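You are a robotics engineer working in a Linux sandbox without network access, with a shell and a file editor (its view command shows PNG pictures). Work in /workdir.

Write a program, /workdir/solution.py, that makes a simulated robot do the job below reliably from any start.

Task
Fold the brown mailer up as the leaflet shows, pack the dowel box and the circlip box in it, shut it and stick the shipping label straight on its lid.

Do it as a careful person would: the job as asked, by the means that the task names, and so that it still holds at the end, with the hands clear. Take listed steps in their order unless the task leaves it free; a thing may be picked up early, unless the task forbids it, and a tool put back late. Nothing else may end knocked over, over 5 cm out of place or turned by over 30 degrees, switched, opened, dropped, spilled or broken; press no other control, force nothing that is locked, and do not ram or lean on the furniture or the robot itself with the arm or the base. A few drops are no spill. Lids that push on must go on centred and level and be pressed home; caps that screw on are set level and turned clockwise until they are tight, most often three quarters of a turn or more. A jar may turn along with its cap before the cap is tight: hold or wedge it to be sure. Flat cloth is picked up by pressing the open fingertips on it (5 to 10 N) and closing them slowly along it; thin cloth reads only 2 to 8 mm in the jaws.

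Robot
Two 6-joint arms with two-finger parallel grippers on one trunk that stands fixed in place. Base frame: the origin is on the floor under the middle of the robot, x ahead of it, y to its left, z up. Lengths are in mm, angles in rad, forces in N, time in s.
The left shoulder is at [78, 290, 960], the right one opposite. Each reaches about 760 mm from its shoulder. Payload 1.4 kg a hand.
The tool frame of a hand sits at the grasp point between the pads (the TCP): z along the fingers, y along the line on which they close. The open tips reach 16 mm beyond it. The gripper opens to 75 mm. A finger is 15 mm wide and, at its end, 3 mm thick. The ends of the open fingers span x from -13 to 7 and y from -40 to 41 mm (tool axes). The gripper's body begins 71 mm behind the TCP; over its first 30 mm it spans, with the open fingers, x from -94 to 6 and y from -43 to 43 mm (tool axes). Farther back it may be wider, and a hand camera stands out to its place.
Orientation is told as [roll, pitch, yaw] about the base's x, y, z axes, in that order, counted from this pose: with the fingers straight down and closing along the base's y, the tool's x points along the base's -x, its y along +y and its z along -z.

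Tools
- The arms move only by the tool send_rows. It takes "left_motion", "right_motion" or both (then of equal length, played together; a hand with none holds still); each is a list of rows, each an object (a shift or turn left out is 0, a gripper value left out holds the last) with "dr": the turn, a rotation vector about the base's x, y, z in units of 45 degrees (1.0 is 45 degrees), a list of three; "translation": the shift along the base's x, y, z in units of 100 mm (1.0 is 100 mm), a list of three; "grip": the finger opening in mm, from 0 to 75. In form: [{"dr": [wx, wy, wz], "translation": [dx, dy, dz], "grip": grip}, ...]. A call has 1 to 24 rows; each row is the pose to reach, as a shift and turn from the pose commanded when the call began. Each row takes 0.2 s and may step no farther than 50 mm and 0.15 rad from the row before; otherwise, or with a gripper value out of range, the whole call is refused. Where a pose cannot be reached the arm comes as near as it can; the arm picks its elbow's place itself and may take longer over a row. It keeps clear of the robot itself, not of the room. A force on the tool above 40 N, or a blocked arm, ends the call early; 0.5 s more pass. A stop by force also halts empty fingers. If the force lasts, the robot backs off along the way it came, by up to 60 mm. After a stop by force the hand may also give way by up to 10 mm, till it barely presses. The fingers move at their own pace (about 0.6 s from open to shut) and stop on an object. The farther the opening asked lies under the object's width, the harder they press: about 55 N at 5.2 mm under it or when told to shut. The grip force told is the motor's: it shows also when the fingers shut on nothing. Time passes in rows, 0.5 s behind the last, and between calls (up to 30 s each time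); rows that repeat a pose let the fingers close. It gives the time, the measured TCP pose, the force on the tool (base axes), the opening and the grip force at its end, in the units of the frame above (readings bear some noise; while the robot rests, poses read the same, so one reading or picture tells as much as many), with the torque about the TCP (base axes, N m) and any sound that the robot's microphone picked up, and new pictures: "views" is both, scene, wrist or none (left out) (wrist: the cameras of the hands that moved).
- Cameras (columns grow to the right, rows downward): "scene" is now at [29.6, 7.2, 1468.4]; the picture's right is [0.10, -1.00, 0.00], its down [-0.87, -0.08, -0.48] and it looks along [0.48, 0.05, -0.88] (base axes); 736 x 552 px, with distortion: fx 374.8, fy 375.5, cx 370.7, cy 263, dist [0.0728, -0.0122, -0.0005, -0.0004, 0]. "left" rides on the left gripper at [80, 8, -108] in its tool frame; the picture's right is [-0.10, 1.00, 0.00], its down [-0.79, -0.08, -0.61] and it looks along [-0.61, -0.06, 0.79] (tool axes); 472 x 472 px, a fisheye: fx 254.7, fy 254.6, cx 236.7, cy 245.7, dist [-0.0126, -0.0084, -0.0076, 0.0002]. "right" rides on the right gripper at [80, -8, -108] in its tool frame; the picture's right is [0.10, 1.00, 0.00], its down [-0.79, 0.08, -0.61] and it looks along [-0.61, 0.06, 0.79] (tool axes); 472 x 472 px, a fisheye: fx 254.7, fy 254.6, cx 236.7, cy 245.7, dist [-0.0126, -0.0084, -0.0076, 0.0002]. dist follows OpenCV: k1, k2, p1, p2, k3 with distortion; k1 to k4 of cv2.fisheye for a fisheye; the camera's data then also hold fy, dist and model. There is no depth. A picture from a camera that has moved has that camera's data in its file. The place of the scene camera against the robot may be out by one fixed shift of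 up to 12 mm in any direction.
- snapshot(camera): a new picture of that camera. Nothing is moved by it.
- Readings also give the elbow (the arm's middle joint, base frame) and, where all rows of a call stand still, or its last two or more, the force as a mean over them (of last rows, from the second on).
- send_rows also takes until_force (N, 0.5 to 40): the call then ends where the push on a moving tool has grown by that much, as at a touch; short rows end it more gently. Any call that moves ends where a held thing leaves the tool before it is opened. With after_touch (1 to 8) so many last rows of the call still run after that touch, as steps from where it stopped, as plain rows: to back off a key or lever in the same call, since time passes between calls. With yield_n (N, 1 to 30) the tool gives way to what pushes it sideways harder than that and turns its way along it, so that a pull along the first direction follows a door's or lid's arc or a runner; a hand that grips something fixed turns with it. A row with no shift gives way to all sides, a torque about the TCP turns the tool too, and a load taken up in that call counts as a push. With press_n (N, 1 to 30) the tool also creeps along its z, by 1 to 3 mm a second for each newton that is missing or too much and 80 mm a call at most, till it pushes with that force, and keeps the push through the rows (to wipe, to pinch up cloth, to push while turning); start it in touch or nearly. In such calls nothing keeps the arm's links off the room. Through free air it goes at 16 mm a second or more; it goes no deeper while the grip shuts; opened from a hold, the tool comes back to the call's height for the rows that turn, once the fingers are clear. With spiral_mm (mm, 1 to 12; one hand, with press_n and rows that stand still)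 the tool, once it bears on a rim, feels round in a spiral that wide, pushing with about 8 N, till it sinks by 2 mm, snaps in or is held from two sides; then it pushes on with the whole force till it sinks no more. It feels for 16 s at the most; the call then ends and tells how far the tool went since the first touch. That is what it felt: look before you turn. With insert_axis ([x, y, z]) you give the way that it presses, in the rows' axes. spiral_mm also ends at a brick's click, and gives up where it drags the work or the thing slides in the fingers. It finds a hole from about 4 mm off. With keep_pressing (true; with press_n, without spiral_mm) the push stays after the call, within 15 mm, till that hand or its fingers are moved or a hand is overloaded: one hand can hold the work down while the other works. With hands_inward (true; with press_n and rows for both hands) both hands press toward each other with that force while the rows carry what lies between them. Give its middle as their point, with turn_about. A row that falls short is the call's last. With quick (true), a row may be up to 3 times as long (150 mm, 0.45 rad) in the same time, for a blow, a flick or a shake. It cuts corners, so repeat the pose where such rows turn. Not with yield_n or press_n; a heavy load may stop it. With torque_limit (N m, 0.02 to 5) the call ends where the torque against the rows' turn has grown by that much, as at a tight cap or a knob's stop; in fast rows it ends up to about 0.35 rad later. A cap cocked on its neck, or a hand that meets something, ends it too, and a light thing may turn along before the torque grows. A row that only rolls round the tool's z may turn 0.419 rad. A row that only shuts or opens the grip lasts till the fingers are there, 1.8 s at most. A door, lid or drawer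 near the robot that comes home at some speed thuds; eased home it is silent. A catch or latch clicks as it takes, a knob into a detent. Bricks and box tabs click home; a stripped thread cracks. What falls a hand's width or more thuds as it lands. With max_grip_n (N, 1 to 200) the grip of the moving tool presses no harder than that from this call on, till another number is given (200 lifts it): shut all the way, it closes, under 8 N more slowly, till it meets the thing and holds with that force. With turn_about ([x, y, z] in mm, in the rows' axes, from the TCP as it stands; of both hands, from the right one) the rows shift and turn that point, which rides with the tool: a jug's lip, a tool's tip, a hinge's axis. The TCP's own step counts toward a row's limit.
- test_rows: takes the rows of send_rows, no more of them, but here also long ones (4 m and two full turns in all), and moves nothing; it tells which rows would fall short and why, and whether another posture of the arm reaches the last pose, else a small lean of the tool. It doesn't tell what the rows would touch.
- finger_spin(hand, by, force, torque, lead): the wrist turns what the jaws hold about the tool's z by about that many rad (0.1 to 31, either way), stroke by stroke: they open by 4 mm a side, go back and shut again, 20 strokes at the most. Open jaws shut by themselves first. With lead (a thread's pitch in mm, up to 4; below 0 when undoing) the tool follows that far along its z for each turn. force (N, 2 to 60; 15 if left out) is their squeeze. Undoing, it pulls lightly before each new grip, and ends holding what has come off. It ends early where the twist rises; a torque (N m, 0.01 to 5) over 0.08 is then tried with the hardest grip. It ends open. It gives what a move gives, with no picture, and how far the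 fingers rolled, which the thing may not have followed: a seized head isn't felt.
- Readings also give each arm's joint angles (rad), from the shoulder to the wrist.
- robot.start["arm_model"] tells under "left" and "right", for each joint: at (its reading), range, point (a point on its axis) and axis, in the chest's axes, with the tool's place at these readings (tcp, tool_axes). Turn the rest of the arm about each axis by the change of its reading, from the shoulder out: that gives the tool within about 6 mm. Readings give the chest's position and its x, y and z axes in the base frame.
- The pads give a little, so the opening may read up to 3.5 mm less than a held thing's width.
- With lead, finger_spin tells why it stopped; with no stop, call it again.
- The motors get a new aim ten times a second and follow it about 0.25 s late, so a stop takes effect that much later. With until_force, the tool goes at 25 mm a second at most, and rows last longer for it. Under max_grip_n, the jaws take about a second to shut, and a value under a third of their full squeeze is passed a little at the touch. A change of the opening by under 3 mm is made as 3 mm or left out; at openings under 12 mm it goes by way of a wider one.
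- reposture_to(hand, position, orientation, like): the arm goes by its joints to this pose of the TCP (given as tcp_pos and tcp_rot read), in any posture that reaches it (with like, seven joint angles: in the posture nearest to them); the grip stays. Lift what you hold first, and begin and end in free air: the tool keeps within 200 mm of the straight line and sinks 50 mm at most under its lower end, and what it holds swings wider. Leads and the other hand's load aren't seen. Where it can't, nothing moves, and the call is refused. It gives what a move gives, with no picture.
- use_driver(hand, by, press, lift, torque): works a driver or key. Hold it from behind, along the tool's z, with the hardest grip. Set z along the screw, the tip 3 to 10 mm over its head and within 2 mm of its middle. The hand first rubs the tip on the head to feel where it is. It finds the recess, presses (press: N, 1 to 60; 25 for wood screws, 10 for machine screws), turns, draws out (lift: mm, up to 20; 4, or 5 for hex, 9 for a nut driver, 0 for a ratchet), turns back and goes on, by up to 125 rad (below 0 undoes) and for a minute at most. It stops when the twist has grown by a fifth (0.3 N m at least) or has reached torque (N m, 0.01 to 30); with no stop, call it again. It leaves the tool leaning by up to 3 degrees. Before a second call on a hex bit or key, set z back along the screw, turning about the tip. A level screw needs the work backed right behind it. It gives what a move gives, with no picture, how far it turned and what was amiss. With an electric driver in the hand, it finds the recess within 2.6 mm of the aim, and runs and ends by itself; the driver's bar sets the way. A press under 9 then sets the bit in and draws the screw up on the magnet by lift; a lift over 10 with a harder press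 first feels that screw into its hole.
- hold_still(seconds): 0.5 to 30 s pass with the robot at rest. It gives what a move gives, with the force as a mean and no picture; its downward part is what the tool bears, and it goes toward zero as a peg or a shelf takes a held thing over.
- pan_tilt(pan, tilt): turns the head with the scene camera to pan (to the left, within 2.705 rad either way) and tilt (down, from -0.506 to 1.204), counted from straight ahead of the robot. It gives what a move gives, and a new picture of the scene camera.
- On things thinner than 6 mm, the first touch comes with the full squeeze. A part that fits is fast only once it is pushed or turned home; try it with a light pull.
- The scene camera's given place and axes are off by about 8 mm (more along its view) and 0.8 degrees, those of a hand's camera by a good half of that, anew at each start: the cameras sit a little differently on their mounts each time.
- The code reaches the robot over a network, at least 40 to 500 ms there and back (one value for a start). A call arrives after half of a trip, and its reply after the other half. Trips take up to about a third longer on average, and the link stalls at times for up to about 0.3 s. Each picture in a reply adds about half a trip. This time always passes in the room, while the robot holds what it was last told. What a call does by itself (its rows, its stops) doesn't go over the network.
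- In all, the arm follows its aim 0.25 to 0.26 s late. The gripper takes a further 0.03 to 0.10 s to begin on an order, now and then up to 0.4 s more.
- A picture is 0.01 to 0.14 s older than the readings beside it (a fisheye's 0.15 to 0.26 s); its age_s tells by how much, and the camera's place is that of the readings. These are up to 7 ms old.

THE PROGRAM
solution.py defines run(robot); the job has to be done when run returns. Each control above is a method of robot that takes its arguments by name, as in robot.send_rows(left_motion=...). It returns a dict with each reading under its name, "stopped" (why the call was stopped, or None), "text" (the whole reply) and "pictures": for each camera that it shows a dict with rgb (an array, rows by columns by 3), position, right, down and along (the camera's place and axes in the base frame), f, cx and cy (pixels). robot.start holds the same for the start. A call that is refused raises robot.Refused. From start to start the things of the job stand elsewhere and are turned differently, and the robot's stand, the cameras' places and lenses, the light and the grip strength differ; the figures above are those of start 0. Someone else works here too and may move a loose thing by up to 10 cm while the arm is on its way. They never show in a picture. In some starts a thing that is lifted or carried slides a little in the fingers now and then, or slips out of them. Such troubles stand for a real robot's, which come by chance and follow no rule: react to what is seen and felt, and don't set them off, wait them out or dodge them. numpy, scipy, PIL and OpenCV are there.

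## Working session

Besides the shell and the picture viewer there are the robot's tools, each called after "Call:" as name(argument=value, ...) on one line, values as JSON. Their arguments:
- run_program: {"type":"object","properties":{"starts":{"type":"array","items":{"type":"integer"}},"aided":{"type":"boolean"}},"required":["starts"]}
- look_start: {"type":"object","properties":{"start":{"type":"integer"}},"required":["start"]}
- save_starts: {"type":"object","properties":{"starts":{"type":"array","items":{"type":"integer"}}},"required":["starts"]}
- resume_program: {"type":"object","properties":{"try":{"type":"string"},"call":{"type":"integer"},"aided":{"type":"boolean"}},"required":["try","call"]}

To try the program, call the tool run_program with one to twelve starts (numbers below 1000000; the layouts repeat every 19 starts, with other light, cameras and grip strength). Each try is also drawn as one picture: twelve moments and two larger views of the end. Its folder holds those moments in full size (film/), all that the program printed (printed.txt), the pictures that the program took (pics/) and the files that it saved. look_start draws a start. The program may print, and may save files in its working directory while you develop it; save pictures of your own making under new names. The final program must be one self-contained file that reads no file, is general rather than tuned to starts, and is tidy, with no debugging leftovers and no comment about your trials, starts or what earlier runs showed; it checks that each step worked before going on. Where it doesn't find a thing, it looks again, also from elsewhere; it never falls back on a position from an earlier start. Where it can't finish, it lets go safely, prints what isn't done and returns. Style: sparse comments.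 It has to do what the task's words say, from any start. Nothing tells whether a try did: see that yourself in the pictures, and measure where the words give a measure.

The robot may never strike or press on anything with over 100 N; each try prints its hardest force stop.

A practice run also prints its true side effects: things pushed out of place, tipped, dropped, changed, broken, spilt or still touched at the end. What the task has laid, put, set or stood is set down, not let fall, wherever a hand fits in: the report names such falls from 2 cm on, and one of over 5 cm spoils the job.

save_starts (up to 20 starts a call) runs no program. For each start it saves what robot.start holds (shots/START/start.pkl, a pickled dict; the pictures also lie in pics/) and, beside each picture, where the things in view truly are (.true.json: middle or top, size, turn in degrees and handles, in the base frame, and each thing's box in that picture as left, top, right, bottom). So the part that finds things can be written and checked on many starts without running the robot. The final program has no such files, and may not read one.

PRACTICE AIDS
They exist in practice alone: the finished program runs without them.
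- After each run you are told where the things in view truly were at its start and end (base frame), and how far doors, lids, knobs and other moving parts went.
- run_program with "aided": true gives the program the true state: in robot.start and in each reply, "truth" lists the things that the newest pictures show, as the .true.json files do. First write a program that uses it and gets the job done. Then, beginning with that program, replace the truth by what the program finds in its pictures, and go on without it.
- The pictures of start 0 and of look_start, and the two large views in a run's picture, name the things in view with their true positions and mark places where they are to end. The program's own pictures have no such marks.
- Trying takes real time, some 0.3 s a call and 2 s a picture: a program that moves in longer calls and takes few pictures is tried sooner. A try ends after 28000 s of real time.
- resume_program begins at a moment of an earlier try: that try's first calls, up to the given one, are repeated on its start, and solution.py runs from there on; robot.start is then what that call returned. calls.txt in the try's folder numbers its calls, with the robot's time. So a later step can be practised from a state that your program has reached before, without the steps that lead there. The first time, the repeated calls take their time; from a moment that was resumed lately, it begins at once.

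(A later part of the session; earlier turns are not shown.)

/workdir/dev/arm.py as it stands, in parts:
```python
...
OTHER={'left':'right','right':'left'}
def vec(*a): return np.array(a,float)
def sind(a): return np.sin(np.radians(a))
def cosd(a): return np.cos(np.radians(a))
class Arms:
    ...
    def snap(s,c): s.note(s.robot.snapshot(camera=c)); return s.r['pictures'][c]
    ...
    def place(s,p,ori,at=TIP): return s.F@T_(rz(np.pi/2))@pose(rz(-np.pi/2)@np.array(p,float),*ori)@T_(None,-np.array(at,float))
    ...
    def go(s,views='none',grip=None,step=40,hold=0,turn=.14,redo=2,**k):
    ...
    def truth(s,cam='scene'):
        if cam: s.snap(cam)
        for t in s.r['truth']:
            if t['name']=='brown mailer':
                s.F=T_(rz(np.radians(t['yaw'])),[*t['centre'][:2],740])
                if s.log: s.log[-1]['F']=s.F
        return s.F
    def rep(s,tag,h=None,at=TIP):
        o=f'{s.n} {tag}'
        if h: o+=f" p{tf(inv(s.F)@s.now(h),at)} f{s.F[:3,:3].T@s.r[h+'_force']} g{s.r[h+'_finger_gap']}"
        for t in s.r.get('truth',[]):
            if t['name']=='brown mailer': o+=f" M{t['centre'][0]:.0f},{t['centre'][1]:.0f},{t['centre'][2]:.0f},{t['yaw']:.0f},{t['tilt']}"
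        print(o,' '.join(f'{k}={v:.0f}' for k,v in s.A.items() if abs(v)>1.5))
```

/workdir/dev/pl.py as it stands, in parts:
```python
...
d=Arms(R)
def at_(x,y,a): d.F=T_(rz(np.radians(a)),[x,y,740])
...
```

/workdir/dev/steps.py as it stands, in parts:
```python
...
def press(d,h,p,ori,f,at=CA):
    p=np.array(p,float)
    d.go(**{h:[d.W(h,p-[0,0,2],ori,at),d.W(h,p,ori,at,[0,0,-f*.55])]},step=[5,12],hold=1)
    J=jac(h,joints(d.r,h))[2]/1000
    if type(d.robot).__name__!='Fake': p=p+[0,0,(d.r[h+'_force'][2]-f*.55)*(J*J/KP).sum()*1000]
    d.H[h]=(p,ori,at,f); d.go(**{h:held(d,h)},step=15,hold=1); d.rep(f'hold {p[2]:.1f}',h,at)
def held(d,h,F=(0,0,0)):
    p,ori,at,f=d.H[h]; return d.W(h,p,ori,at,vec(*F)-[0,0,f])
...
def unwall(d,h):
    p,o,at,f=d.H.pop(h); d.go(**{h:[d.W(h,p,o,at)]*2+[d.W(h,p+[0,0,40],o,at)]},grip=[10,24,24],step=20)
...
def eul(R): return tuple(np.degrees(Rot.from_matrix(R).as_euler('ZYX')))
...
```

```bash
cd /workdir; cat dev/mail.py dev/body.py dev/dry.py dev/pl.py dev/flat.py dev/seen.py dev/lay.py; cat /tmp/t.py; cat show.py; ls runs | tail -3; ls runs/071*
```

```text
from kin import *
from scipy.spatial import cKDTree
def sym(h): return h+[(-x,y) for x,y in h[::-1] if x]
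PAN={'floor':(None,(0,0),(1,0),[(88,-54),(88,54),(-88,54),(-88,-54)]),
 'fw':('floor',(0,-54),(-1,0),sym([(0,-104.5),(7,-107.5),(10,-114.5),(85,-114.5),(85,-54)])),
 'bw':('floor',(0,54),(1,0),sym([(85,54),(85,115)])),
 'lid':('bw',(0,115),(1,0),sym([(78,115),(78,219.5)])),
 'tf':('lid',(0,219.5),(1,0),sym([(74,219.5),(74,255),(68.5,267.5),(56,273)]))}
EAR=[(85,57.5),(131,57.5),(135,61.5),(135,98),(110,112.5),(85,113.5)]
for c,s in(('r',1),('l',-1)):
    m=lambda P,t=1:[(x*s,y*t) for x,y in P]; ax=(0,-s)
    PAN[c+'ow']=('floor',(88*s,0),ax,m([(88,-55.5),(149.5,-55.5),(149.5,55.5),(88,55.5)]))
    PAN[c+'wt']=(c+'ow',(149.5*s,0),ax,m([(149.5,-51),(156,-51),(156,51),(149.5,51)]))
    PAN[c+'iw']=(c+'wt',(156*s,0),ax,m([(156,-51),(215.5,-48.5),(215.5,-38),(218.5,-37),(218.5,-20),(215.5,-19),(215.5,19),(218.5,20),(218.5,37),(215.5,38),(215.5,48.5),(156,51)]))
    PAN[c+'fe']=('fw',(85*s,0),ax,m(EAR,-1)); PAN[c+'be']=('bw',(85*s,0),ax,m(EAR))
    PAN[c+'lw']=('lid',(78*s,0),ax,m([(78,117.5),(90,120.5),(100,127),(115,143),(129.5,163),(129.5,195),(78,214)]))
def frames(A):
    T={None:np.eye(4)}
    for k,(par,p,ax,_) in PAN.items():
        R=rv(np.array([*ax,0.])*np.radians(A.get(k,0))); p=np.array([*p,1.5]); T[k]=T[par]@T_(R,p-R@p)
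    return T
def grid(P,step=3):
    P=np.array(P,np.float32); lo,hi=P.min(0),P.max(0)
    G=[(x,y) for x in np.arange(lo[0],hi[0],step) for y in np.arange(lo[1],hi[1],step) if cv2.pointPolygonTest(P,(float(x),float(y)),False)>0]
    for a,b in zip(P,np.roll(P,-1,0)): G+=[a+(b-a)*t for t in np.linspace(0,1,int(np.linalg.norm(b-a)/2)+2)]
    return np.c_[np.array(G),np.full(len(G),1.5)]
GR={k:grid(v[3]) for k,v in PAN.items()}
def clear(P,A,keys=None):
    T=frames(A); t=cKDTree(P)
    return {k:round(t.query(tf(T[k],GR[k]),distance_upper_bound=60)[0].min().clip(0,60)-1.5) for k in keys or PAN}
from kin import *
from scipy.spatial import ConvexHull, cKDTree
def hullpts(V,step=6):
    V=np.array(V,float); out=[]
    for a,b,c in V[ConvexHull(V).simplices]:
        n=int(max(np.linalg.norm(a-b),np.linalg.norm(a-c),np.linalg.norm(b-c))/step)+1
        out+=[a+(b-a)*i/n+(c-a)*j/n for i in range(n+1) for j in range(n+1-i)]
    return np.unique(np.round(np.array(out)/2)*2,axis=0)
def boxp(x,y,z): return hullpts([(a,b,c) for a in x for b in y for c in z])
FING=np.vstack([hullpts([(7,0,16),(-13,0,13),(7,3,16),(-13,3,13),(7,0,-9),(6,9,-9),(-33,0,-9),(-33,5,-9)],3),hullpts([(7,0,-9),(6,9,-9),(-33,0,-9),(-33,5,-9),(6,0,-52),(6,28,-52),(-94,0,-50),(-94,12,-50),(-40,28,-52)],4),boxp((6,-94),(0,33),(-52,-71))])
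def cyl(a,b,r,step=8):
    a,b=np.array(a,float),np.array(b,float); d=b-a; u=np.cross(d,[.3,.5,.8]); u/=np.linalg.norm(u); v=np.cross(d,u); v/=np.linalg.norm(v)
    th=np.arange(0,6.28,step/r); ring=np.outer(np.cos(th),u)*r+np.outer(np.sin(th),v)*r
    return np.vstack([ring+a+d*t for t in np.linspace(0,1,int(np.linalg.norm(d)/step)+2)]+[ring*k+e for k in(.1,.5) for e in(a,b)])
BODY=np.vstack([boxp((6,-94),(-43,43),(-71,-85)),cyl((-44,0,-80),(-44,0,-195),30),cyl((-14,0,-120),(80,0,-120),6),boxp((70,102),(-20,20),(-100,-136))])
def handpts(g): return np.vstack([FING+[0,g/2,0],FING*[1,-1,1]-[0,g/2,0],BODY])
def cloud(h,T,g):
    q=ik(h,T); p,a,_=chain(h,q); x=a[4]
    return tf(T,handpts(g)),np.vstack([cyl(p[4]+x*30,p[4]+x*100,33),cyl(p[4]+x*60,p[3]+x*60,30),cyl(p[3]-a[3]*38,p[3]+a[3]*38,36),cyl(p[3],p[2]+(p[3]-p[2])*.1,36)])
def gap(A,B): return cKDTree(np.vstack(A)).query(np.vstack(B))[0].min()
# usage: dry.py [try call]  - kinematic dry run of solution.py
import sys,os,runpy; sys.path.insert(0,'/workdir/dev')
from arm import *
import body
class Refused(Exception): pass
class Fake:
    Refused=Refused
    def __init__(s):
        s.start=pickle.load(open('/workdir/shots/0/start.pkl','rb')); s.t=0; s.n=0
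        s.tr=[dict(name='brown mailer',centre=[323,43,741],yaw=-91,tilt=0)]
        s.cmd={h:readT(s.start,h) for h in SIDE}; s.g={h:75 for h in SIDE}
        if len(sys.argv)>2:
            f=glob.glob(f'/workdir/runs/{sys.argv[1]}*/cmd.pkl')[0]
            k,s.cmd,s.n,F,*_=[x for x in pickle.load(open(f,'rb')) if x[2]==int(sys.argv[2])][0]
            s.tr[0].update(centre=[*F[:2,3],741],yaw=np.degrees(np.arctan2(F[1,0],F[0,0])))
            s.cmd=dict(s.cmd); s.start={**s.reply(),'left_joint angles':k[:7],'right_joint angles':k[7:14],'time_s':k[14]/.002}
        if os.environ.get('M'): x,y,a=map(float,os.environ['M'].split(',')); s.tr[0].update(centre=[x,y,741],yaw=a)
        s.start['truth']=s.tr
    def reply(s):
        r=dict(stopped=None,text='',time_s=s.t,pictures={c:None for c in('scene','left','right')},truth=s.tr)
        for h,e in SIDE.items():
            T=s.cmd[h]; q=ik(h,T)
            if q is None: q=np.zeros(6)
            r.update({h+'_tcp_pos':T[:3,3],h+'_tcp_rot':Rot.from_matrix(T[:3,:3]@R0).as_euler('xyz'),h+'_force':np.zeros(3),h+'_moment':np.zeros(3),h+'_finger_gap':s.g[h],h+'_grip_force':0,h+'_joint angles':[-e*q[0],q[1],0,q[2],q[3],e*q[4]+np.pi/2,e*q[5]]})
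        return r
    def snapshot(s,camera): s.n+=1; return s.reply()
    def hold_still(s,seconds): s.n+=1; return s.reply()
    def send_rows(s,left_motion=None,right_motion=None,**k):
        s.n+=1; C=dict(s.cmd); rows={h:m for h,m in(('left',left_motion),('right',right_motion)) if m}; N=len(next(iter(rows.values()))); s.t+=.2*N+.5; worst=99; low=999; plate=99
        for i in range(N):
            for h,m in rows.items():
                T=T_(rv(np.array(m[i]['dr'])*np.pi/4)@C[h][:3,:3],C[h][:3,3]+np.array(m[i]['translation'])*100); P=s.cmd[h]
                assert np.linalg.norm(T[:3,3]-P[:3,3])<=50 and np.linalg.norm(logR(T[:3,:3]@P[:3,:3].T))<=.15
                s.cmd[h]=T; s.g[h]=m[i].get('grip',s.g[h])
                if margin(h,T)<0: print('DRY limit',s.n,i,h,None if ik(h,T) is None else np.degrees(ik(h,T)).round())
            if i%2==0 or i==N-1:
              try:
                cl={h:body.cloud(h,Arms.true(s,h,ik(h,s.cmd[h])),s.g[h]) for h in SIDE}; worst=min(worst,body.gap(cl['left'],cl['right']))
                for h in rows:
                    P=np.vstack(cl[h]); low=min(low,P[len(body.FING)*2:,2].min()-740)
                    plate=min(plate,np.hypot(np.maximum(P[:,0]-160,0),np.maximum(abs(P[:,2]-885)-8,0)).min())
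              except TypeError: pass
        if worst<20 or low<15 or plate<25: print(f'DRY call {s.n}: hands gap {worst:.0f} body height {low:.0f} plate {plate:.0f}')
        return s.reply()
Fake.cal=pickle.load(open('/workdir/dev/cal0.pkl','rb'))
os.chdir('/tmp'); f=Fake()
if not os.environ.get('V'): Arms.rep=lambda *a,**k:None
runpy.run_path('/workdir/solution.py')['run'](f); print('dry ok',f.n,'calls',round(f.t),'s')
from arm import *
import body,itertools
class R: start=pickle.load(open('/workdir/shots/0/start.pkl','rb'))
d=Arms(R)
def at_(x,y,a): d.F=T_(rz(np.radians(a)),[x,y,740])
def cl(h,p,ori,at=CA,g=0):
    T=d.place(p,ori,at)
    return (None if ik(h,T) is None else body.cloud(h,T,g)),np.degrees(margin(h,T))
def plate(c): P=np.vstack(c); return np.hypot(np.maximum(P[:,0]-160,0),np.maximum(abs(P[:,2]-885)-8,0)).min()
from kin import *
from scipy.optimize import least_squares
from scipy.ndimage import map_coordinates
EDGES=[[(10,-114.5),(85,-114.5)],[(85,-113.5),(110,-112.5),(135,-98),(135,-61.5)],[(137,-55.5),(149.5,-55.5)],[(150,-51),(215.5,-48.5)],[(215.5,-17),(215.5,0)],[(215.5,0),(215.5,17)],[(215.5,48.5),(150,51)],[(149.5,55.5),(137,55.5)],[(135,61.5),(135,98),(110,112.5),(94,113)],[(100,127),(115,143),(129.5,163),(129.5,195),(79,214)],[(74,222),(74,255),(68.5,267.5),(56,273),(0,273)]]
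def samples():
    P=[];N=[]
    for e in EDGES:
        e=np.array(e,float)
        for a,b in zip(e[:-1],e[1:]):
            L=np.linalg.norm(b-a); t=(b-a)/L; n=np.array([t[1],-t[0]])
            for s in np.linspace(3,L-3,max(2,int(L/4))):
                p=a+t*s; P+=[p,p*[-1,1]]; N+=[n,n*[-1,1]]
    z=np.zeros(len(P)); return np.c_[P,z+3],np.c_[N,z]
P,N=samples()
def fitflat(pic,T,rngs=(30,20,12,8,5,4)):
    im=pic['rgb'].astype(np.float32); card=cv2.GaussianBlur((im[...,0]-im[...,2]),(0,0),0.7); lum=cv2.GaussianBlur(im.mean(-1),(0,0),.7)
    for rng in rngs:
        low=((T[:3,3]-P)*N).sum(1)>0
        PP=P-np.outer(low,[0,0,0])
        s=np.linspace(-rng,rng,41)
        uv=proj(pic,PP[:,None]+N[:,None]*s[None,:,None],T); v=map_coordinates(card,[uv[...,1],uv[...,0]],order=1,cval=99)
        hi=v[:,:20].max(1); lo=v[:,20:].min(1)
        g=v[:,:-4]-v[:,4:]; k=g.argmax(1); ok=(hi>35)&(hi<98)&(lo<15)&(k>0)&(k<36)
        w=np.maximum(g-0.5*g.max(1)[:,None],0)*(abs(np.arange(37)-k[:,None])<9)+1e-9
        off=(w*s[2:-2]).sum(1)/w.sum(1)
        uv0=proj(pic,PP+N*off[:,None],T)
        t=proj(pic,PP+N*off[:,None]+np.cross(N,[0,0,1]),T)-uv0; n=np.c_[t[:,1],-t[:,0]]; n/=np.linalg.norm(n,axis=1)[:,None]
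        f=lambda x:(((proj(pic,PP,T@T_(rv(x[:3]),x[3:]))-uv0)*n).sum(1))[ok]
        r=least_squares(f,np.zeros(6),loss='cauchy',f_scale=rng/8,x_scale=[.01]*3+[2]*3)
        T=T@T_(rv(r.x[:3]),r.x[3:])
    return T,r.jac.T@r.jac,(abs(r.fun)<1).sum(),np.median(abs(r.fun))
import sys; sys.path.insert(0,'/workdir/dev')
from arm import *
from flat import fitflat
class R: start=pickle.load(open('/workdir/shots/0/start.pkl','rb'))
d=Arms(R)
log=pickle.load(open(glob.glob(f'/workdir/runs/{sys.argv[1]}*/log.pkl')[0],'rb')); h=sys.argv[2]; at=np.array(eval(sys.argv[3]))
for l in log:
    r=l['r']
    if h not in r['pictures']: continue
    pic={k:(np.array(v,float) if isinstance(v,list) else v) for k,v in r['pictures'][h].items()}
    M=d.cal[h]['C']; F=l['F']
    T=d.true(h,joints(r,h))
    C,_,n,res=fitflat(pic,inv(F)@T@M)
    H=C@inv(M); N=inv(F)@T
    print(l['n'],n,round(res,2),'seen',tf(H,at),'read',tf(N,at),'cmd',tf(inv(F)@d.true(h,ik(h,l['cmd'][h])),at),'rot',np.degrees(logR(H[:3,:3]@N[:3,:3].T)),'q',np.degrees(joints(r,h)).round(),np.degrees(ik(h,l['cmd'][h])-joints(r,h)))
from geo import *
import glob
def layout(i):
    o={}
    for f in sorted(glob.glob(f'/workdir/shots/{i}/pics/*.true.json')):
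        j=json.load(open(f))
        for t in (j if isinstance(j,list) else j.get('things',j.get('truth'))): o[t['name']]=t
    return o
if __name__=='__main__':
    print(open(glob.glob('/workdir/shots/0/pics/*scene.true.json')[0]).read()[:700])
    for i in range(19):
        o=layout(i); print(i,' '.join(f"{k[:5]}({o[k]['centre'][0]:.0f},{o[k]['centre'][1]:.0f},{o[k]['yaw']:.0f})" for k in('brown mailer','dowel box','circlip box','shipping label') if k in o))
import sys; sys.path.insert(0,'/workdir/dev')
from pl import *
from steps import *
import mail
def chk(h,T,g,A,keys,hold=None):
    B=d.F@T; q=ik(h,B)
    if q is None: return 'unreach'
    c=body.cloud(h,B,g); P=tf(inv(d.F),np.vstack(c)); o=f'm{np.degrees(margin(h,B)):.0f} q{np.degrees(q).round()} pl{plate(c):.0f} '+' '.join(f'{k}{v}' for k,v in mail.clear(P,{**BOX,**A},keys).items() if v<15)
    if hold is not None: o+=f' gap{body.gap(c,hold):.0f}'
    return o
for M in ((385,-5,-93),(350,0,-90)):
  at_(*M); print(M)
  for s,h in((1,'right'),):
    hold,_=cl(OTHER[h],(-48*s,-53,42),(-90*s,-38,-3*s))
    for lam,om,ah,bk,g in((-30,5,25,60,50),(-30,5,25,0,50),(-25,30,0,0,3),(-25,60,0,0,3),(-25,90,0,0,3),(-25,120,0,0,3),(-25,145,0,0,3),(-25,85,0,0,20),(-25,85,0,50,20)):
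        print(' wing',lam,om,chk(h,wingT(s,lam,om,ah,bk),g,{'lid':lam,'rlw':om},['lid','tf','rwt','bw'],hold))
    for lam,th,ah,bk,g in((-25,0,20,45,60),(-25,0,20,0,60),(-25,20,0,0,3),(-30,50,0,0,3),(-40,80,0,0,3),(-50,110,0,0,3),(-52,130,0,0,3),(-52,145,0,0,3),(-20,75,0,45,20)):
        print(' tuck',lam,th,chk(h,tuckT(s,lam,th,ah,bk),g,{'lid':lam,'tf':th,'rlw':85,'llw':85},['lid','rlw','llw','rwt','bw','fw'],hold))
# show.py run cols scale [spec...]  spec = n or n+cam letter (s/l/r) [:x0,y0,x1,y1]; no spec = all
import sys,glob,pickle,cv2,numpy as np,os
if os.path.exists('v/a.png'): os.remove('v/a.png')
log=pickle.load(open(glob.glob(f'runs/{sys.argv[1]}*/log.pkl')[0],'rb')); cols,sc=int(sys.argv[2]),float(sys.argv[3])
P={f"{l['n']}{c[0]}":p['rgb'] for l in log for c,p in l['r']['pictures'].items()}; print(list(P))
ims=[]
for sp in sys.argv[4:] or P:
    k,*c=sp.split(':')
    for kk in ([k] if k in P else [x for x in P if x[:-1]==k or x[-1]==k]):
        im=P[kk][:,:,::-1]
        if c: a=list(map(int,c[0].split(','))); im=im[a[1]:a[3],a[0]:a[2]]
        elif kk[-1]=='s': im=im[30:400,130:602]
        else: im=im[:370]
        im=cv2.resize(im,None,fx=sc,fy=sc,interpolation=cv2.INTER_CUBIC if sc>1 else cv2.INTER_AREA); cv2.putText(im,kk,(4,16),0,.6,(0,255,255),2); ims.append(im)
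H=max(i.shape[0] for i in ims);W=max(i.shape[1] for i in ims); M=np.zeros(((len(ims)+cols-1)//cols*H,cols*W,3),np.uint8)
for k,i in enumerate(ims): M[k//cols*H:k//cols*H+i.shape[0],k%cols*W:k%cols*W+i.shape[1]]=i
cv2.imwrite('v/a.png',M)
069_start0
070_start0
071_start0
calls.txt
cmd.pkl
film
film.png
log.pkl
pics
printed.txt
solution.py
```

View /workdir/start0/pics/000_scene.png

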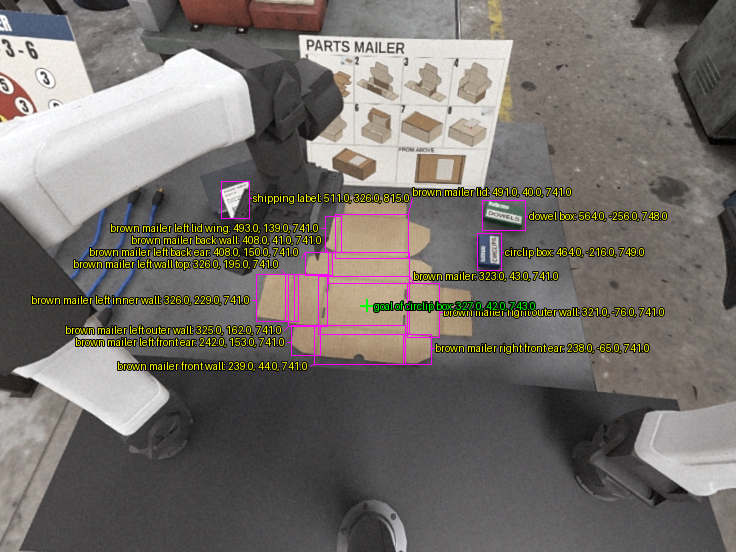

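```bash
cd /workdir; ls runs/071*/film runs/071*/pics; tail -12 runs/071*/printed.txt; python show.py 071 1 2.0 s:230,100,560,400; ls v
```

```text
runs/071_start0/film:
00_255s.png
01_268s.png
02_268s.png
03_283s.png
04_298s.png
05_314s.png
06_314s.png
07_332s.png
08_350s.png
09_351s.png
10_351s.png
11_351s.png

runs/071_start0/pics:
197_scene.json
197_scene.png
restored 0.0 140 /workdir/runs/070_start0/cmd.pkl
141 squeezed p[-84.5  22.5  34.6] f[-1.3 -3.6  4.6] g8.6 M385,-5,741,-93,0 lwt=70 liw=110 low=90 lbe=90 lfe=90 rfe=90 fw=91 rwt=80 riw=99 row=90
142 eased p[-83.7  21.3  28.3] f[-0.8 -0.4  2.2] g8.9 M385,-5,741,-93,0 lwt=68 liw=112 low=90 lbe=90 lfe=90 rfe=90 fw=91 rwt=80 riw=99 row=90 bw=90
19.4
143 !! heard: click, click
143 slide p[-85.4  21.2  24.8] f[-2.6 -6.  17.3] g9.1 M385,-5,741,-93,0 lwt=80 liw=100 low=90 lbe=90 lfe=90 rfe=90 fw=91 rwt=80 riw=99 row=90 bw=90
17.1
146 opened p[-86.1  -1.   87.9] f[-0.1 -0.6  0.5] g26.2 M385,-5,741,-93,0 lwt=80 liw=99 low=90 lbe=90 lfe=90 rfe=90 fw=91 rwt=80 riw=99 row=90 bw=90
real 31
['147s']
a.png
b.png
m0.jpg
m12.jpg
m18.jpg
m6.jpg
```

View /workdir/runs/071_start0/film.png

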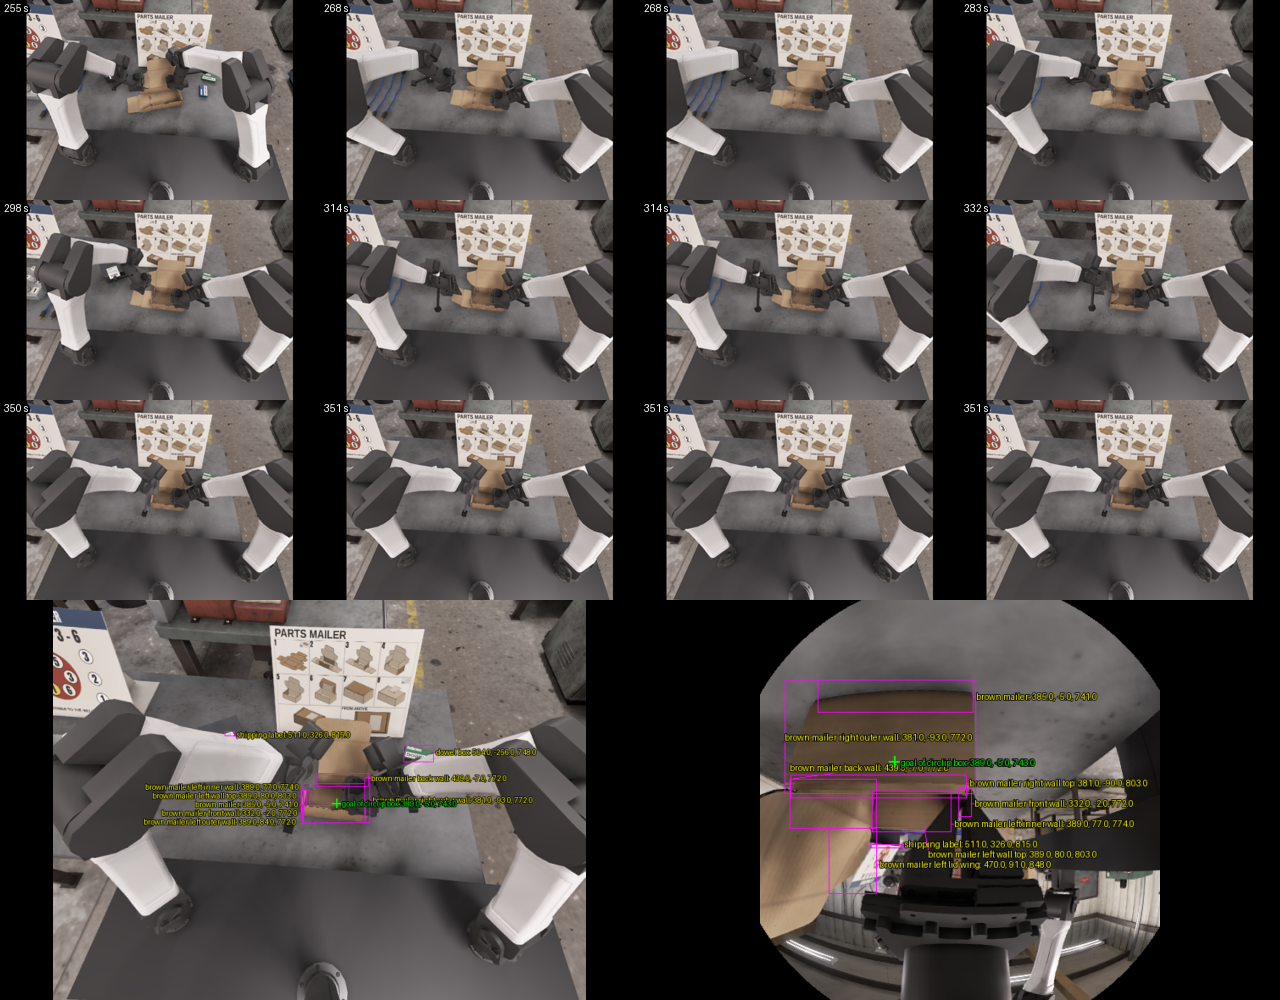

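```bash
cd /workdir
cat >> dev/steps.py <<'E'
# ---- lid stage: lid frame (X, u along lid, n inside normal)
def LP(lam,X,u,n): return vec(X,54,62.5)+vec(0,-sind(lam),cosd(lam))*u+vec(0,-cosd(lam),-sind(lam))*n
def LO_(s,lam,p): return eul(rx(np.radians(lam))@rz(np.pi/2*s)@ry(np.radians(-p)))
def fpad(s,g): return vec(7,s*g/2,16)
def grab_lid(d,s,l0=-30,lam=0,p=50,f=12):
    h='right' if s>0 else 'left'; W=lambda l,X,u,lo:d.W(h,LP(l,s*X,u,0),LO_(s,lo,p),CA)
    d.go(**{h:[W(l0+8,165,105,l0+20),W(l0+8,62,58,l0+20)]},grip=66,step=30); d.rep('at lid',h,CA)
    d.go(**{h:[W(l0+8,62,58,l0+20)]*2},grip=[30,0],hold=3); d.rep('gripped',h,CA)
    hold_lid(d,s,lam,62,58,p,f)
def hold_lid(d,s,lam,X,u,p,f,n=0):
    h='right' if s>0 else 'left'; o=LO_(s,lam,p); c=LP(lam,s*X,0,0)
    at=tf(inv(inv(d.F)@d.place(LP(lam,s*X,u,n),o,CA)),c)
    d.H[h]=(c,o,at,f); d.go(**{h:held(d,h)},step=8,hold=1); d.rep('lid held',h,at)
def free_lid(d,s,lam=0,X=62,u=58,p=50,g=60):
    h='right' if s>0 else 'left'; d.H.pop(h); W=lambda X,u,n=0:d.W(h,LP(lam,s*X,u,n),LO_(s,lam,p),CA)
    d.go(**{h:[W(X,u)]},step=10); d.go(**{h:[W(X,u,6),W(X,u,14),W(165,u+40,10)]},grip=[20,g,g],step=25); d.rep('free',h,CA)
def wing(d,s,lam=0,p=50,r=38,u=58):
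    h='right' if s>0 else 'left'; o=OTHER[h]; O=LO_(s,lam,p)
    def W(om,g,f=0,r=r,dn=0):
        N=LP(lam,-s*sind(om),0,cosd(om))-LP(lam,0,0,0)
        return d.W(h,LP(lam,s*(78+r*cosd(om)),u,r*sind(om)+dn),O,fpad(s,g),N*f)
    g=52
    d.go(**{h:[W(0,g,r=95,dn=10),W(0,g,r=80,dn=-25),W(0,g,dn=-22)]},grip=g,step=30); d.rep('behind wing',h,fpad(s,g))
    d.go(**{h:[W(a,g,f) for a,f in((0,1),(20,3),(45,3.5))],o:[held(d,o,(0,y,0)) for y in(1,3,2)]},step=12); d.rep('wing 45',h,fpad(s,g))
    d.go(**{h:[W(a,g,3.5) for a in(70,90,110)],o:[held(d,o,(s*x,0,0)) for x in(1,1,1)]},step=12); d.rep('wing 110',h,fpad(s,g))
    d.go(**{h:[W(a,g,f) for a,g,f in((130,40,2),(150,24,0))],o:[held(d,o)]*2},grip=[40,24],step=8); d.rep('wing 150',h,fpad(s,24))
    d.go(**{h:[d.W(h,LP(lam,s*(78-r),u,1.5),O,CA)]},grip=0,step=6,hold=3); d.rep('pinched',h,CA)
    hold_lid(d,s,lam,78-r,u,p,12,1.5)
def tuck(d,s,lam=0,p=35,r=36,X=10):
    h='right' if s>0 else 'left'; o=OTHER[h]; O=LO_(s,lam,p)
    def W(th,g,f=0,r=r,dn=0,X=X):
        N=LP(lam,0,-sind(th),cosd(th))-LP(lam,0,0,0)
        return d.W(h,LP(lam,s*X,104.5+r*cosd(th),r*sind(th)+dn),O,fpad(s,g),N*f)
    g=52
    d.go(**{h:[W(0,g,r=25,dn=-15,X=130),W(0,g,r=30,dn=-20,X=70),W(0,g,dn=-18)]},grip=g,step=30); d.rep('behind tuck',h,fpad(s,g))
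    d.go(**{h:[W(a,g,f) for a,f in((0,1),(20,4),(45,5))],o:[held(d,o,(0,y,0)) for y in(2,6,4)]},step=12); d.rep('tuck 45',h,fpad(s,g))
    d.go(**{h:[W(a,g,5) for a in(70,90,110)],o:[held(d,o,(0,y,0)) for y in(2,0,0)]},step=12); d.rep('tuck 110',h,fpad(s,g))
    d.go(**{h:[W(a,g,f) for a,g,f in((130,40,3),(150,24,0))]},grip=[40,24],step=8); d.rep('tuck 150',h,fpad(s,24))
    d.go(**{h:[d.W(h,LP(lam,s*X,104.5-r,1.5),O,CA)]},grip=0,step=6,hold=3); d.rep('pinched',h,CA)
E
cat > /tmp/t.py <<'E'
import sys; sys.path.insert(0,'/workdir/dev')
from pl import *
from steps import *
def m(h,p,o,at=CA):
    T=d.place(p,o,at); q=ik(h,T)
    if q is None: return '  --'
    v=np.r_[np.minimum(q-LO,HI-q),q[2]-.35]; return f'{np.degrees(v.min()):3.0f}{"abcdefr"[v.argmin()]}'
at_(385,0,-90); print(tf(inv(d.F)@d.place(LP(0,0,0,0),LO_(1,0,50),CA),fpad(1,40)),tf(inv(d.F)@d.place(LP(0,0,0,0),LO_(-1,0,50),CA),fpad(-1,40)))
for M in ((385,0,-90),(385,0,-80),(385,-40,-90),(350,0,-90),(320,0,-90)):
  at_(*M); print(M)
  h='right'; s=1
  for p in (25,35,45,55):
    print(p,'grab',m(h,LP(-22,62,58,0),LO_(s,-10,p)),m(h,LP(-22,165,105,0),LO_(s,-10,p)),'wing',*[m(h,LP(0,X,58,n),LO_(s,0,p)) for X,n in((158,-50),(116,-48),(78,12),(40,0))],'tuck',*[m(h,LP(0,X,u,n),LO_(s,0,p)) for X,u,n in((130,130,-41),(10,140,-44),(10,104,10),(10,68,0))],'close',*[m(h,LP(l,10,68,0),LO_(s,lo,p)) for l,lo in((20,20),(45,45),(60,40),(60,60))])
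E
python /tmp/t.py
```

```text
[-0.  34.  62.5] [-0.  34.  62.5]
(385, 0, -90)
25 grab  26d  18d wing  28d  30d  39d  37d tuck  15d   --  28d  34d close  50e  28e  32e  17d
35 grab  35d  22d wing  32d  35d  47d  46d tuck  20d  19d  39d  45d close  40e  20e  24e -26d
45 grab  43d  25d wing  34d  40d  46e  48e tuck  25d  32d  49e  49e close  31e  -1d  17d -55d
55 grab  46e  27d wing  33e  34e  36e  38e tuck  29d  38e  40e  40e close  22e -40d -26d -69d
(385, 0, -80)
25 grab  20d   8d wing  16d  18d  31d  30d tuck   1d   --  21d  27d close  46e  21e  26e   7e
35 grab  26d  10d wing  17d  21d  36d  36d tuck   4d   --  30d  35d close  36e  11e  16e -41d
45 grab  32d  10d wing  16d  23d  39d  42d tuck   6d  16d  38d  43d close  25e   5e   7e -69d
55 grab  36d   9d wing  12d  23d  33e  34e tuck   6d  26d  36e  35e close  16e -58d -41d -76d
(385, -40, -90)
25 grab  28d  18d wing  27d  29d  39d  38d tuck  14d   9d  29d  35d close  48e  23e  29e  12e
35 grab  35d  20d wing  28d  32d  44d  45d tuck  17d  20d  38d  44d close  38e  15e  19e -37d
45 grab  41d  21d wing  28d  35d  45e  46e tuck  19d  30d  47d  47e close  28e  -3d  12e -69d
55 grab  45e  21d wing  24f  33e  34e  36e tuck  20d  36e  37e  37e close  18e -55d -37d -80d
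(350, 0, -90)
25 grab  32d  23d wing  34d  35d  44d  42d tuck  21d  15d  33d  39d close  51e  29e  34e   9d
35 grab  40d  27d wing  37d  41d  51d  51d tuck  26d  28d  44d  50d close  42e  22e  26e -32d
45 grab  48d  30d wing  38f  44e  47e  48e tuck  30d  39d  50e  50e close  32e  -7d   9d -61d
55 grab  47e  32d wing  33e  34e  36e  39e tuck  33d  39e  41e  41e close  24e -45d -32d -75d
(320, 0, -90)
25 grab  36d  26d wing  38d  39d  47d  46d tuck  24d  21d  37d  43d close  52e  31e  33c   2d
35 grab  44d  30d wing  41d  45d  54d  55d tuck  29d  33d  47d  54d close  43e  24e  27c -37d
45 grab  52d  33d wing  39f  45e  47e  49e tuck  33d  44d  52e  51e close  34e -13d   2d -65d
55 grab  47e  35d wing  33e  34e  37e  40e tuck  34e  40e  42e  42e close  26e -50d -37d -79d/tmp/t.py:13: UserWarning: Gimbal lock detected. Setting third angle to zero since it is not possible to uniquely determine all angles.
  print(p,'grab',m(h,LP(-22,62,58,0),LO_(s,-10,p)),m(h,LP(-22,165,105,0),LO_(s,-10,p)),'wing',*[m(h,LP(0,X,58,n),LO_(s,0,p)) for X,n in((158,-50),(116,-48),(78,12),(40,0))],'tuck',*[m(h,LP(0,X,u,n),LO_(s,0,p)) for X,u,n in((130,130,-41),(10,140,-44),(10,104,10),(10,68,0))],'close',*[m(h,LP(l,10,68,0),LO_(s,lo,p)) for l,lo in((20,20),(45,45),(60,40),(60,60))])
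```

```bash
cd /workdir; sed -i 's/def fpad(s,g): return vec(7,s\*g\/2,16)/def fpad(s,g): return vec(7,-s*g\/2,16)/' dev/steps.py
cat > solution.py <<'E'
import sys; sys.path.insert(0,'/workdir/dev')
from steps import *
@wrap
def run(d):
    d.truth(None)
    d.go(left=[d.W('left',(-150,0,130),(-40,-35,0),CA)],grip=66)
    grab_lid(d,-1); unwall(d,'right'); d.go(right=[d.W('right',(150,-30,130),(90,-40,0),CA)]); d.truth(None)
    wing(d,1); d.snap('scene'); free_lid(d,-1); d.truth(None); wing(d,-1); d.snap('scene')
    free_lid(d,1,X=40); d.truth(None); tuck(d,1); d.snap('scene')
E
python dev/dry.py 071 146
```

```text
restored 0.0 146 /workdir/runs/071_start0/cmd.pkl
DRY call 171: hands gap 18 body height 198 plate 99
DRY call 172: hands gap 15 body height 122 plate 99
DRY call 173: hands gap 1 body height 122 plate 99
DRY call 174: hands gap 0 body height 176 plate 99
DRY call 175: hands gap 0 body height 172 plate 99
real 8
dry ok 176 calls 44 s
```

```bash
cd /workdir; sed -i 's/def wing(d,s,lam=0,p=50,r=38,u=58)/def wing(d,s,lam=0,p=55,r=35,u=56)/; s/def tuck(d,s,lam=0,p=35,r=36,X=10)/def tuck(d,s,lam=0,p=42,r=36,X=25)/; s/def free_lid(d,s,lam=0,X=62,u=58,p=50,g=60)/def free_lid(d,s,lam=0,X=62,u=57,p=55,g=60)/; s/def grab_lid(d,s,l0=-30,lam=0,p=50,f=12)/def grab_lid(d,s,l0=-30,lam=0,p=55,f=12)/' dev/steps.py; sed -i 's/X=40/X=43/' solution.py
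python dev/dry.py 071 146
```

```text
restored 0.0 146 /workdir/runs/071_start0/cmd.pkl
real 11
dry ok 176 calls 44 s
```

Call:
resume_program(try="071", call=146, aided=true)

```text
refused: try: one of 060_start0, 061_start0, 062_start0, 063_start0, 064_start0, 065_start0, 066_start0, 067_start0, 068_start0, 069_start0, 070_start0, 071_start0
```

Call:
resume_program(try="071_start0", call=146, aided=true)

```text
start 0: the program ran to its end; ended at 413 s after 30 calls; force stops 0; side effects: mb mailer lid is still touched; mb mailer flap is still touched; picture: runs/072_start0/film.png
truly, at the start (base frame, mm): brown mailer middle [323.0, 43.0, 741.0], turned -91.0 degrees; dowel box middle [564.0, -256.0, 748.0], turned -102.0 degrees; brown mailer inside top [327.0, 42.0, 743.0], turned -91.0 degrees; circlip box middle [464.0, -216.0, 749.0], turned -3.0 degrees; shipping label middle [511.0, 326.0, 815.0], turned -60.0 degrees; brown mailer left outer wall middle [325.0, 162.0, 741.0], turned to -0.0 degrees (shut 90.0, open 0.0); brown mailer left wall top middle [326.0, 195.0, 741.0], turned to 0.0 degrees (shut 90.0, open 0.0); brown mailer left front ear middle [242.0, 153.0, 741.0], turned to -0.0 degrees (shut 90.0, open 0.0); brown mailer left inner wall middle [326.0, 229.0, 741.0], turned to 0.0 degrees (shut 90.0, open 0.0); brown mailer left back ear middle [408.0, 150.0, 741.0], turned to 0.0 degrees (shut 90.0, open 0.0); brown mailer front wall middle [239.0, 44.0, 741.0], turned to 0.0 degrees (shut 90.0, open 0.0); brown mailer back wall middle [408.0, 41.0, 741.0], turned to -0.0 degrees (shut 90.0, open 0.0); brown mailer left lid wing middle [493.0, 139.0, 741.0], turned to 0.0 degrees (shut 90.0, open 0.0);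 brown mailer lid middle [491.0, 40.0, 741.0], turned to -0.0 degrees (shut 90.0, open 0.0); brown mailer right front ear middle [238.0, -65.0, 741.0], turned to -0.0 degrees (shut 90.0, open 0.0); brown mailer right outer wall middle [321.0, -76.0, 741.0], turned to -0.0 degrees (shut 90.0, open 0.0)
truly, at the end (base frame, mm): brown mailer middle [369.0, 34.0, 750.0], turned -95.0 degrees; dowel box middle [564.0, -256.0, 748.0], turned -102.0 degrees; brown mailer inside top [373.0, 33.0, 751.0], turned -95.0 degrees; circlip box middle [464.0, -216.0, 749.0], turned -3.0 degrees; shipping label middle [511.0, 326.0, 815.0], turned -60.0 degrees; brown mailer tuck flap middle [425.0, 29.0, 933.0], turned to 0.1 degrees (shut 90.0, open 0.0); brown mailer lid middle [429.0, 28.0, 854.0], turned to 11.1 degrees (shut 90.0, open 0.0); brown mailer left lid wing middle [437.0, 127.0, 854.0], turned to 0.9 degrees (shut 90.0, open 0.0); brown mailer right lid wing middle [400.0, -51.0, 853.0], turned to 79.2 degrees (shut 90.0, open 0.0); brown mailer left wall top middle [386.0, 118.0, 811.0], turned to 80.0 degrees (shut 90.0, open 0.0); brown mailer back wall middle [427.0, 28.0, 772.0], turned to 90.4 degrees (shut 90.0, open 0.0); brown mailer right wall top middle [371.0, -52.0, 811.0], turned to 80.0 degrees (shut 90.0, open 0.0); brown mailer left inner wall middle [381.0, 114.0, 781.0], turned to 99.2 degrees (shut 90.0, open 0.0); brown mailer left outer wall middle [382.0, 121.0, 780.0], turned to 89.6 degrees (shut 90.0, open 0.0); brown mailer right inner wall middle [367.0, -48.0, 782.0], turned to 99.2 degrees (shut 90.0, open 0.0); brown mailer front wall middle [321.0, 38.0, 788.0], turned to 89.8 degrees (shut 90.0, open 0.0)
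truly, parts that move: brown mailer left outer wall turns from 90 (shut) to 0 (open) degrees: -0 at the start, -0 to 90.4 on the way, 89.6 at the end; brown mailer left wall top turns from 90 (shut) to 0 (open) degrees: 0 at the start, 0 to 98.8 on the way, 80 at the end; brown mailer left front ear turns from 90 (shut) to 0 (open) degrees: -0 at the start, -0 to 90 on the way, 89.5 at the end; brown mailer left inner wall turns from 90 (shut) to 0 (open) degrees: 0 at the start, 0 to 111.5 on the way, 99.2 at the end; brown mailer left back ear turns from 90 (shut) to 0 (open) degrees: 0 at the start, 0 to 90 on the way, 89.5 at the end; brown mailer front wall turns from 90 (shut) to 0 (open) degrees: 0 at the start, 0 to 91.3 on the way, 89.8 at the end; brown mailer back wall turns from 90 (shut) to 0 (open) degrees: -0 at the start, -0 to 91.1 on the way, 90.4 at the end; brown mailer left lid wing turns from 90 (shut) to 0 (open) degrees: 0 at the start, -1.2 to 3.1 on the way, 0.9 at the end
-2.9  0.9] g24.2 M374,15,744,-97,2 fw=90 rwt=80 riw=99 row=90 lwt=80 bw=91 low=90 liw=99 lfe=90 lbe=90 lid=-15 rlw=127
157 pinched p[ 46.5  37.1 112.4] f[ 0.3 -1.8  0.1] g0.0 M377,13,743,-95,1 fw=90 rwt=80 riw=99 row=90 lwt=80 bw=91 low=90 liw=99 lfe=90 lbe=90 lid=-15 tf=7 rlw=142
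158 lid held p[81.1 21.  13.3] f[ 0.4  0.1 -0.3] g0.0 M376,14,743,-96,1 fw=90 rwt=80 riw=99 row=90 lwt=80 bw=91 low=90 liw=99 lfe=90 lbe=90 lid=-15 tf=7 rlw=78
161 free p[-163.7   42.1  156. ] f[ 0.7 -2.  -0.5] g60.0 M380,17,741,-94,0 fw=90 rwt=80 riw=99 row=90 lwt=80 bw=91 low=90 liw=99 lfe=90 lbe=90 lid=-11 rlw=78
162 behind wing p[-115.    76.1  116.6] f[-0.8  1.3  0.3] g52.1 M380,17,741,-94,0 fw=90 rwt=80 riw=99 row=90 lwt=80 bw=91 low=90 liw=99 lfe=90 lbe=90 lid=-11 rlw=78
163 wing 45 p[-95.2  14.3 115.3] f[-0.5  1.  -0.2] g52.1 M354,16,742,-78,0 fw=90 rwt=80 riw=99 row=90 lwt=80 bw=91 low=90 liw=99 lfe=90 lbe=90 lid=-10 rlw=86
164 wing 110 p[-53.7  24.1 127.3] f[-0.1 -1.1  0.8] g52.1 M344,18,741,-74,0 fw=90 rwt=80 riw=99 row=90 lwt=80 bw=91 low=90 liw=99 lfe=90 lbe=90 lid=-10 rlw=85
165 wing 150 p[-47.1  38.3 124.3] f[-0.  -2.8  1. ] g24.0 M337,25,742,-84,0 fw=90 rwt=80 riw=99 row=90 lwt=80 bw=91 low=90 liw=99 lfe=90 lbe=90 lid=-14 rlw=86
166 pinched p[-41.5  44.5 125.8] f[-0.9 -1.4  1.3] g2.2 M369,29,742,-94,0 fw=90 rwt=80 riw=99 row=90 lwt=80 bw=90 low=90 liw=99 lfe=90 lbe=90 lid=-3 rlw=88
167 lid held p[-44.4  45.6  66.8] f[-1.5 -1.3 13.2] g2.2 M369,29,742,-94,0 fw=90 rwt=80 riw=99 row=90 lwt=80 bw=90 low=90 liw=99 lfe=90 lbe=90 lid=-3 rlw=88
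170 free p[163.7  42.7 155.4] f[-1.  -1.4 -0.3] g60.0 M370,29,743,-94,2 fw=90 rwt=80 riw=99 row=90 lwt=80 bw=90 low=90 liw=99 lfe=90 lbe=90 rlw=79
171 behind tuck p[ 26.5  69.7 204.6] f[ 1.2 -2.2 -1. ] g52.1 M370,29,743,-94,2 fw=90 rwt=80 riw=99 row=90 lwt=80 bw=90 low=90 liw=99 lfe=90 lbe=90 rlw=79
172 tuck 45 p[ 25.2  46.7 194.9] f[0.2 5.2 1.8] g52.6 M368,34,757,-98,17 fw=90 rwt=80 riw=99 row=90 lwt=80 bw=90 low=90 liw=99 lfe=90 lbe=90 lid=22 tf=3 rlw=81
173 tuck 110 p[ 28.8  51.3 163.1] f[-0.2  4.4  2.8] g52.3 M367,34,754,-98,14 fw=90 rwt=80 riw=99 row=90 lwt=80 bw=90 low=90 liw=99 lfe=90 lbe=90 lid=18 tf=2 rlw=79
174 tuck 150 p[ 23.5  53.  147.6] f[1.6 0.6 0.4] g24.0 M367,34,752,-97,11 fw=90 rwt=80 riw=99 row=90 lwt=80 bw=90 low=90 liw=99 lfe=90 lbe=90 lid=14 rlw=79
175 pinched p[ 21.7  55.8 147.6] f[ 1.1 -1.6  3.5] g2.4 M369,34,750,-95,9 fw=90 rwt=80 riw=99 row=90 lwt=80 bw=90 low=90 liw=99 lfe=90 lbe=90 lid=11 rlw=79
real 102
```

```bash
cd /workdir; head -14 runs/072*/printed.txt | cut -c1-200 | sed 's/fw=90 rwt=80 riw=99 row=90 lwt=80//'; python show.py 072 3 1.3 s:230,60,560,400
```

```text
restored 0.0 146 /workdir/runs/071_start0/cmd.pkl
148 at lid p[-64.1  75.7 114.8] f[ 0.5 -0.6  0.1] g66.0 M385,-5,741,-93,0 fw=91 rwt=80 riw=99 row=90 lwt=80 bw=90 low=90 liw=99 lfe=90 lbe=90 lid=-31
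149 gripped p[-62.3  63.1 118.3] f[-2.1 -0.8  2.4] g2.2 M388,-6,741,-93,0 fw=91 rwt=80 riw=99 row=90 lwt=80 bw=90 low=90 liw=99 lfe=90 lbe=90 lid=-4
150 lid held p[-66.2  54.5  55.9] f[-2.2  0.9  9.9] g2.2 M388,-6,741,-93,0 fw=91 rwt=80 riw=99 row=90 lwt=80 bw=90 low=90 liw=99 lfe=90 lbe=90 lid=-2
153 behind wing p[113.4  77.1 117.2] f[1.3 1.2 0.7] g51.6 M387,-6,741,-93,0  bw=91 low=90 liw=99 lfe=90 lbe=90 lid=-2
154 wing 45 p[101.9  27.5 116.5] f[ 2.5  3.9 -1.8] g51.6 M386,-5,741,-94,0  bw=91 low=90 liw=99 lfe=90 lbe=90 rlw=51
155 wing 110 p[ 60.3  19.6 122.5] f[ 1.6 -3.  -0.8] g51.4 M386,-6,741,-94,0  bw=91 low=90 liw=99 lfe=90 lbe=90 rlw=131
156 wing 150 p[ 52.9  28.  114.4] f[ 2.4 -2.9  0.9] g24.2 M374,15,744,-97,2  bw=91 low=90 liw=99 lfe=90 lbe=90 lid=-15 rlw=127
157 pinched p[ 46.5  37.1 112.4] f[ 0.3 -1.8  0.1] g0.0 M377,13,743,-95,1  bw=91 low=90 liw=99 lfe=90 lbe=90 lid=-15 tf=7 rlw=142
158 lid held p[81.1 21.  13.3] f[ 0.4  0.1 -0.3] g0.0 M376,14,743,-96,1  bw=91 low=90 liw=99 lfe=90 lbe=90 lid=-15 tf=7 rlw=78
161 free p[-163.7   42.1  156. ] f[ 0.7 -2.  -0.5] g60.0 M380,17,741,-94,0  bw=91 low=90 liw=99 lfe=90 lbe=90 lid=-11 rlw=78
162 behind wing p[-115.    76.1  116.6] f[-0.8  1.3  0.3] g52.1 M380,17,741,-94,0  bw=91 low=90 liw=99 lfe=90 lbe=90 lid=-11 rlw=78
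163 wing 45 p[-95.2  14.3 115.3] f[-0.5  1.  -0.2] g52.1 M354,16,742,-78,0  bw=91 low=90 liw=99 lfe=90 lbe=90 lid=-10 rlw=86
164 wing 110 p[-53.7  24.1 127.3] f[-0.1 -1.1  0.8] g52.1 M344,18,741,-74,0  bw=91 low=90 liw=99 lfe=90 lbe=90 lid=-10 rlw=85
['159s', '168s', '176s']
```

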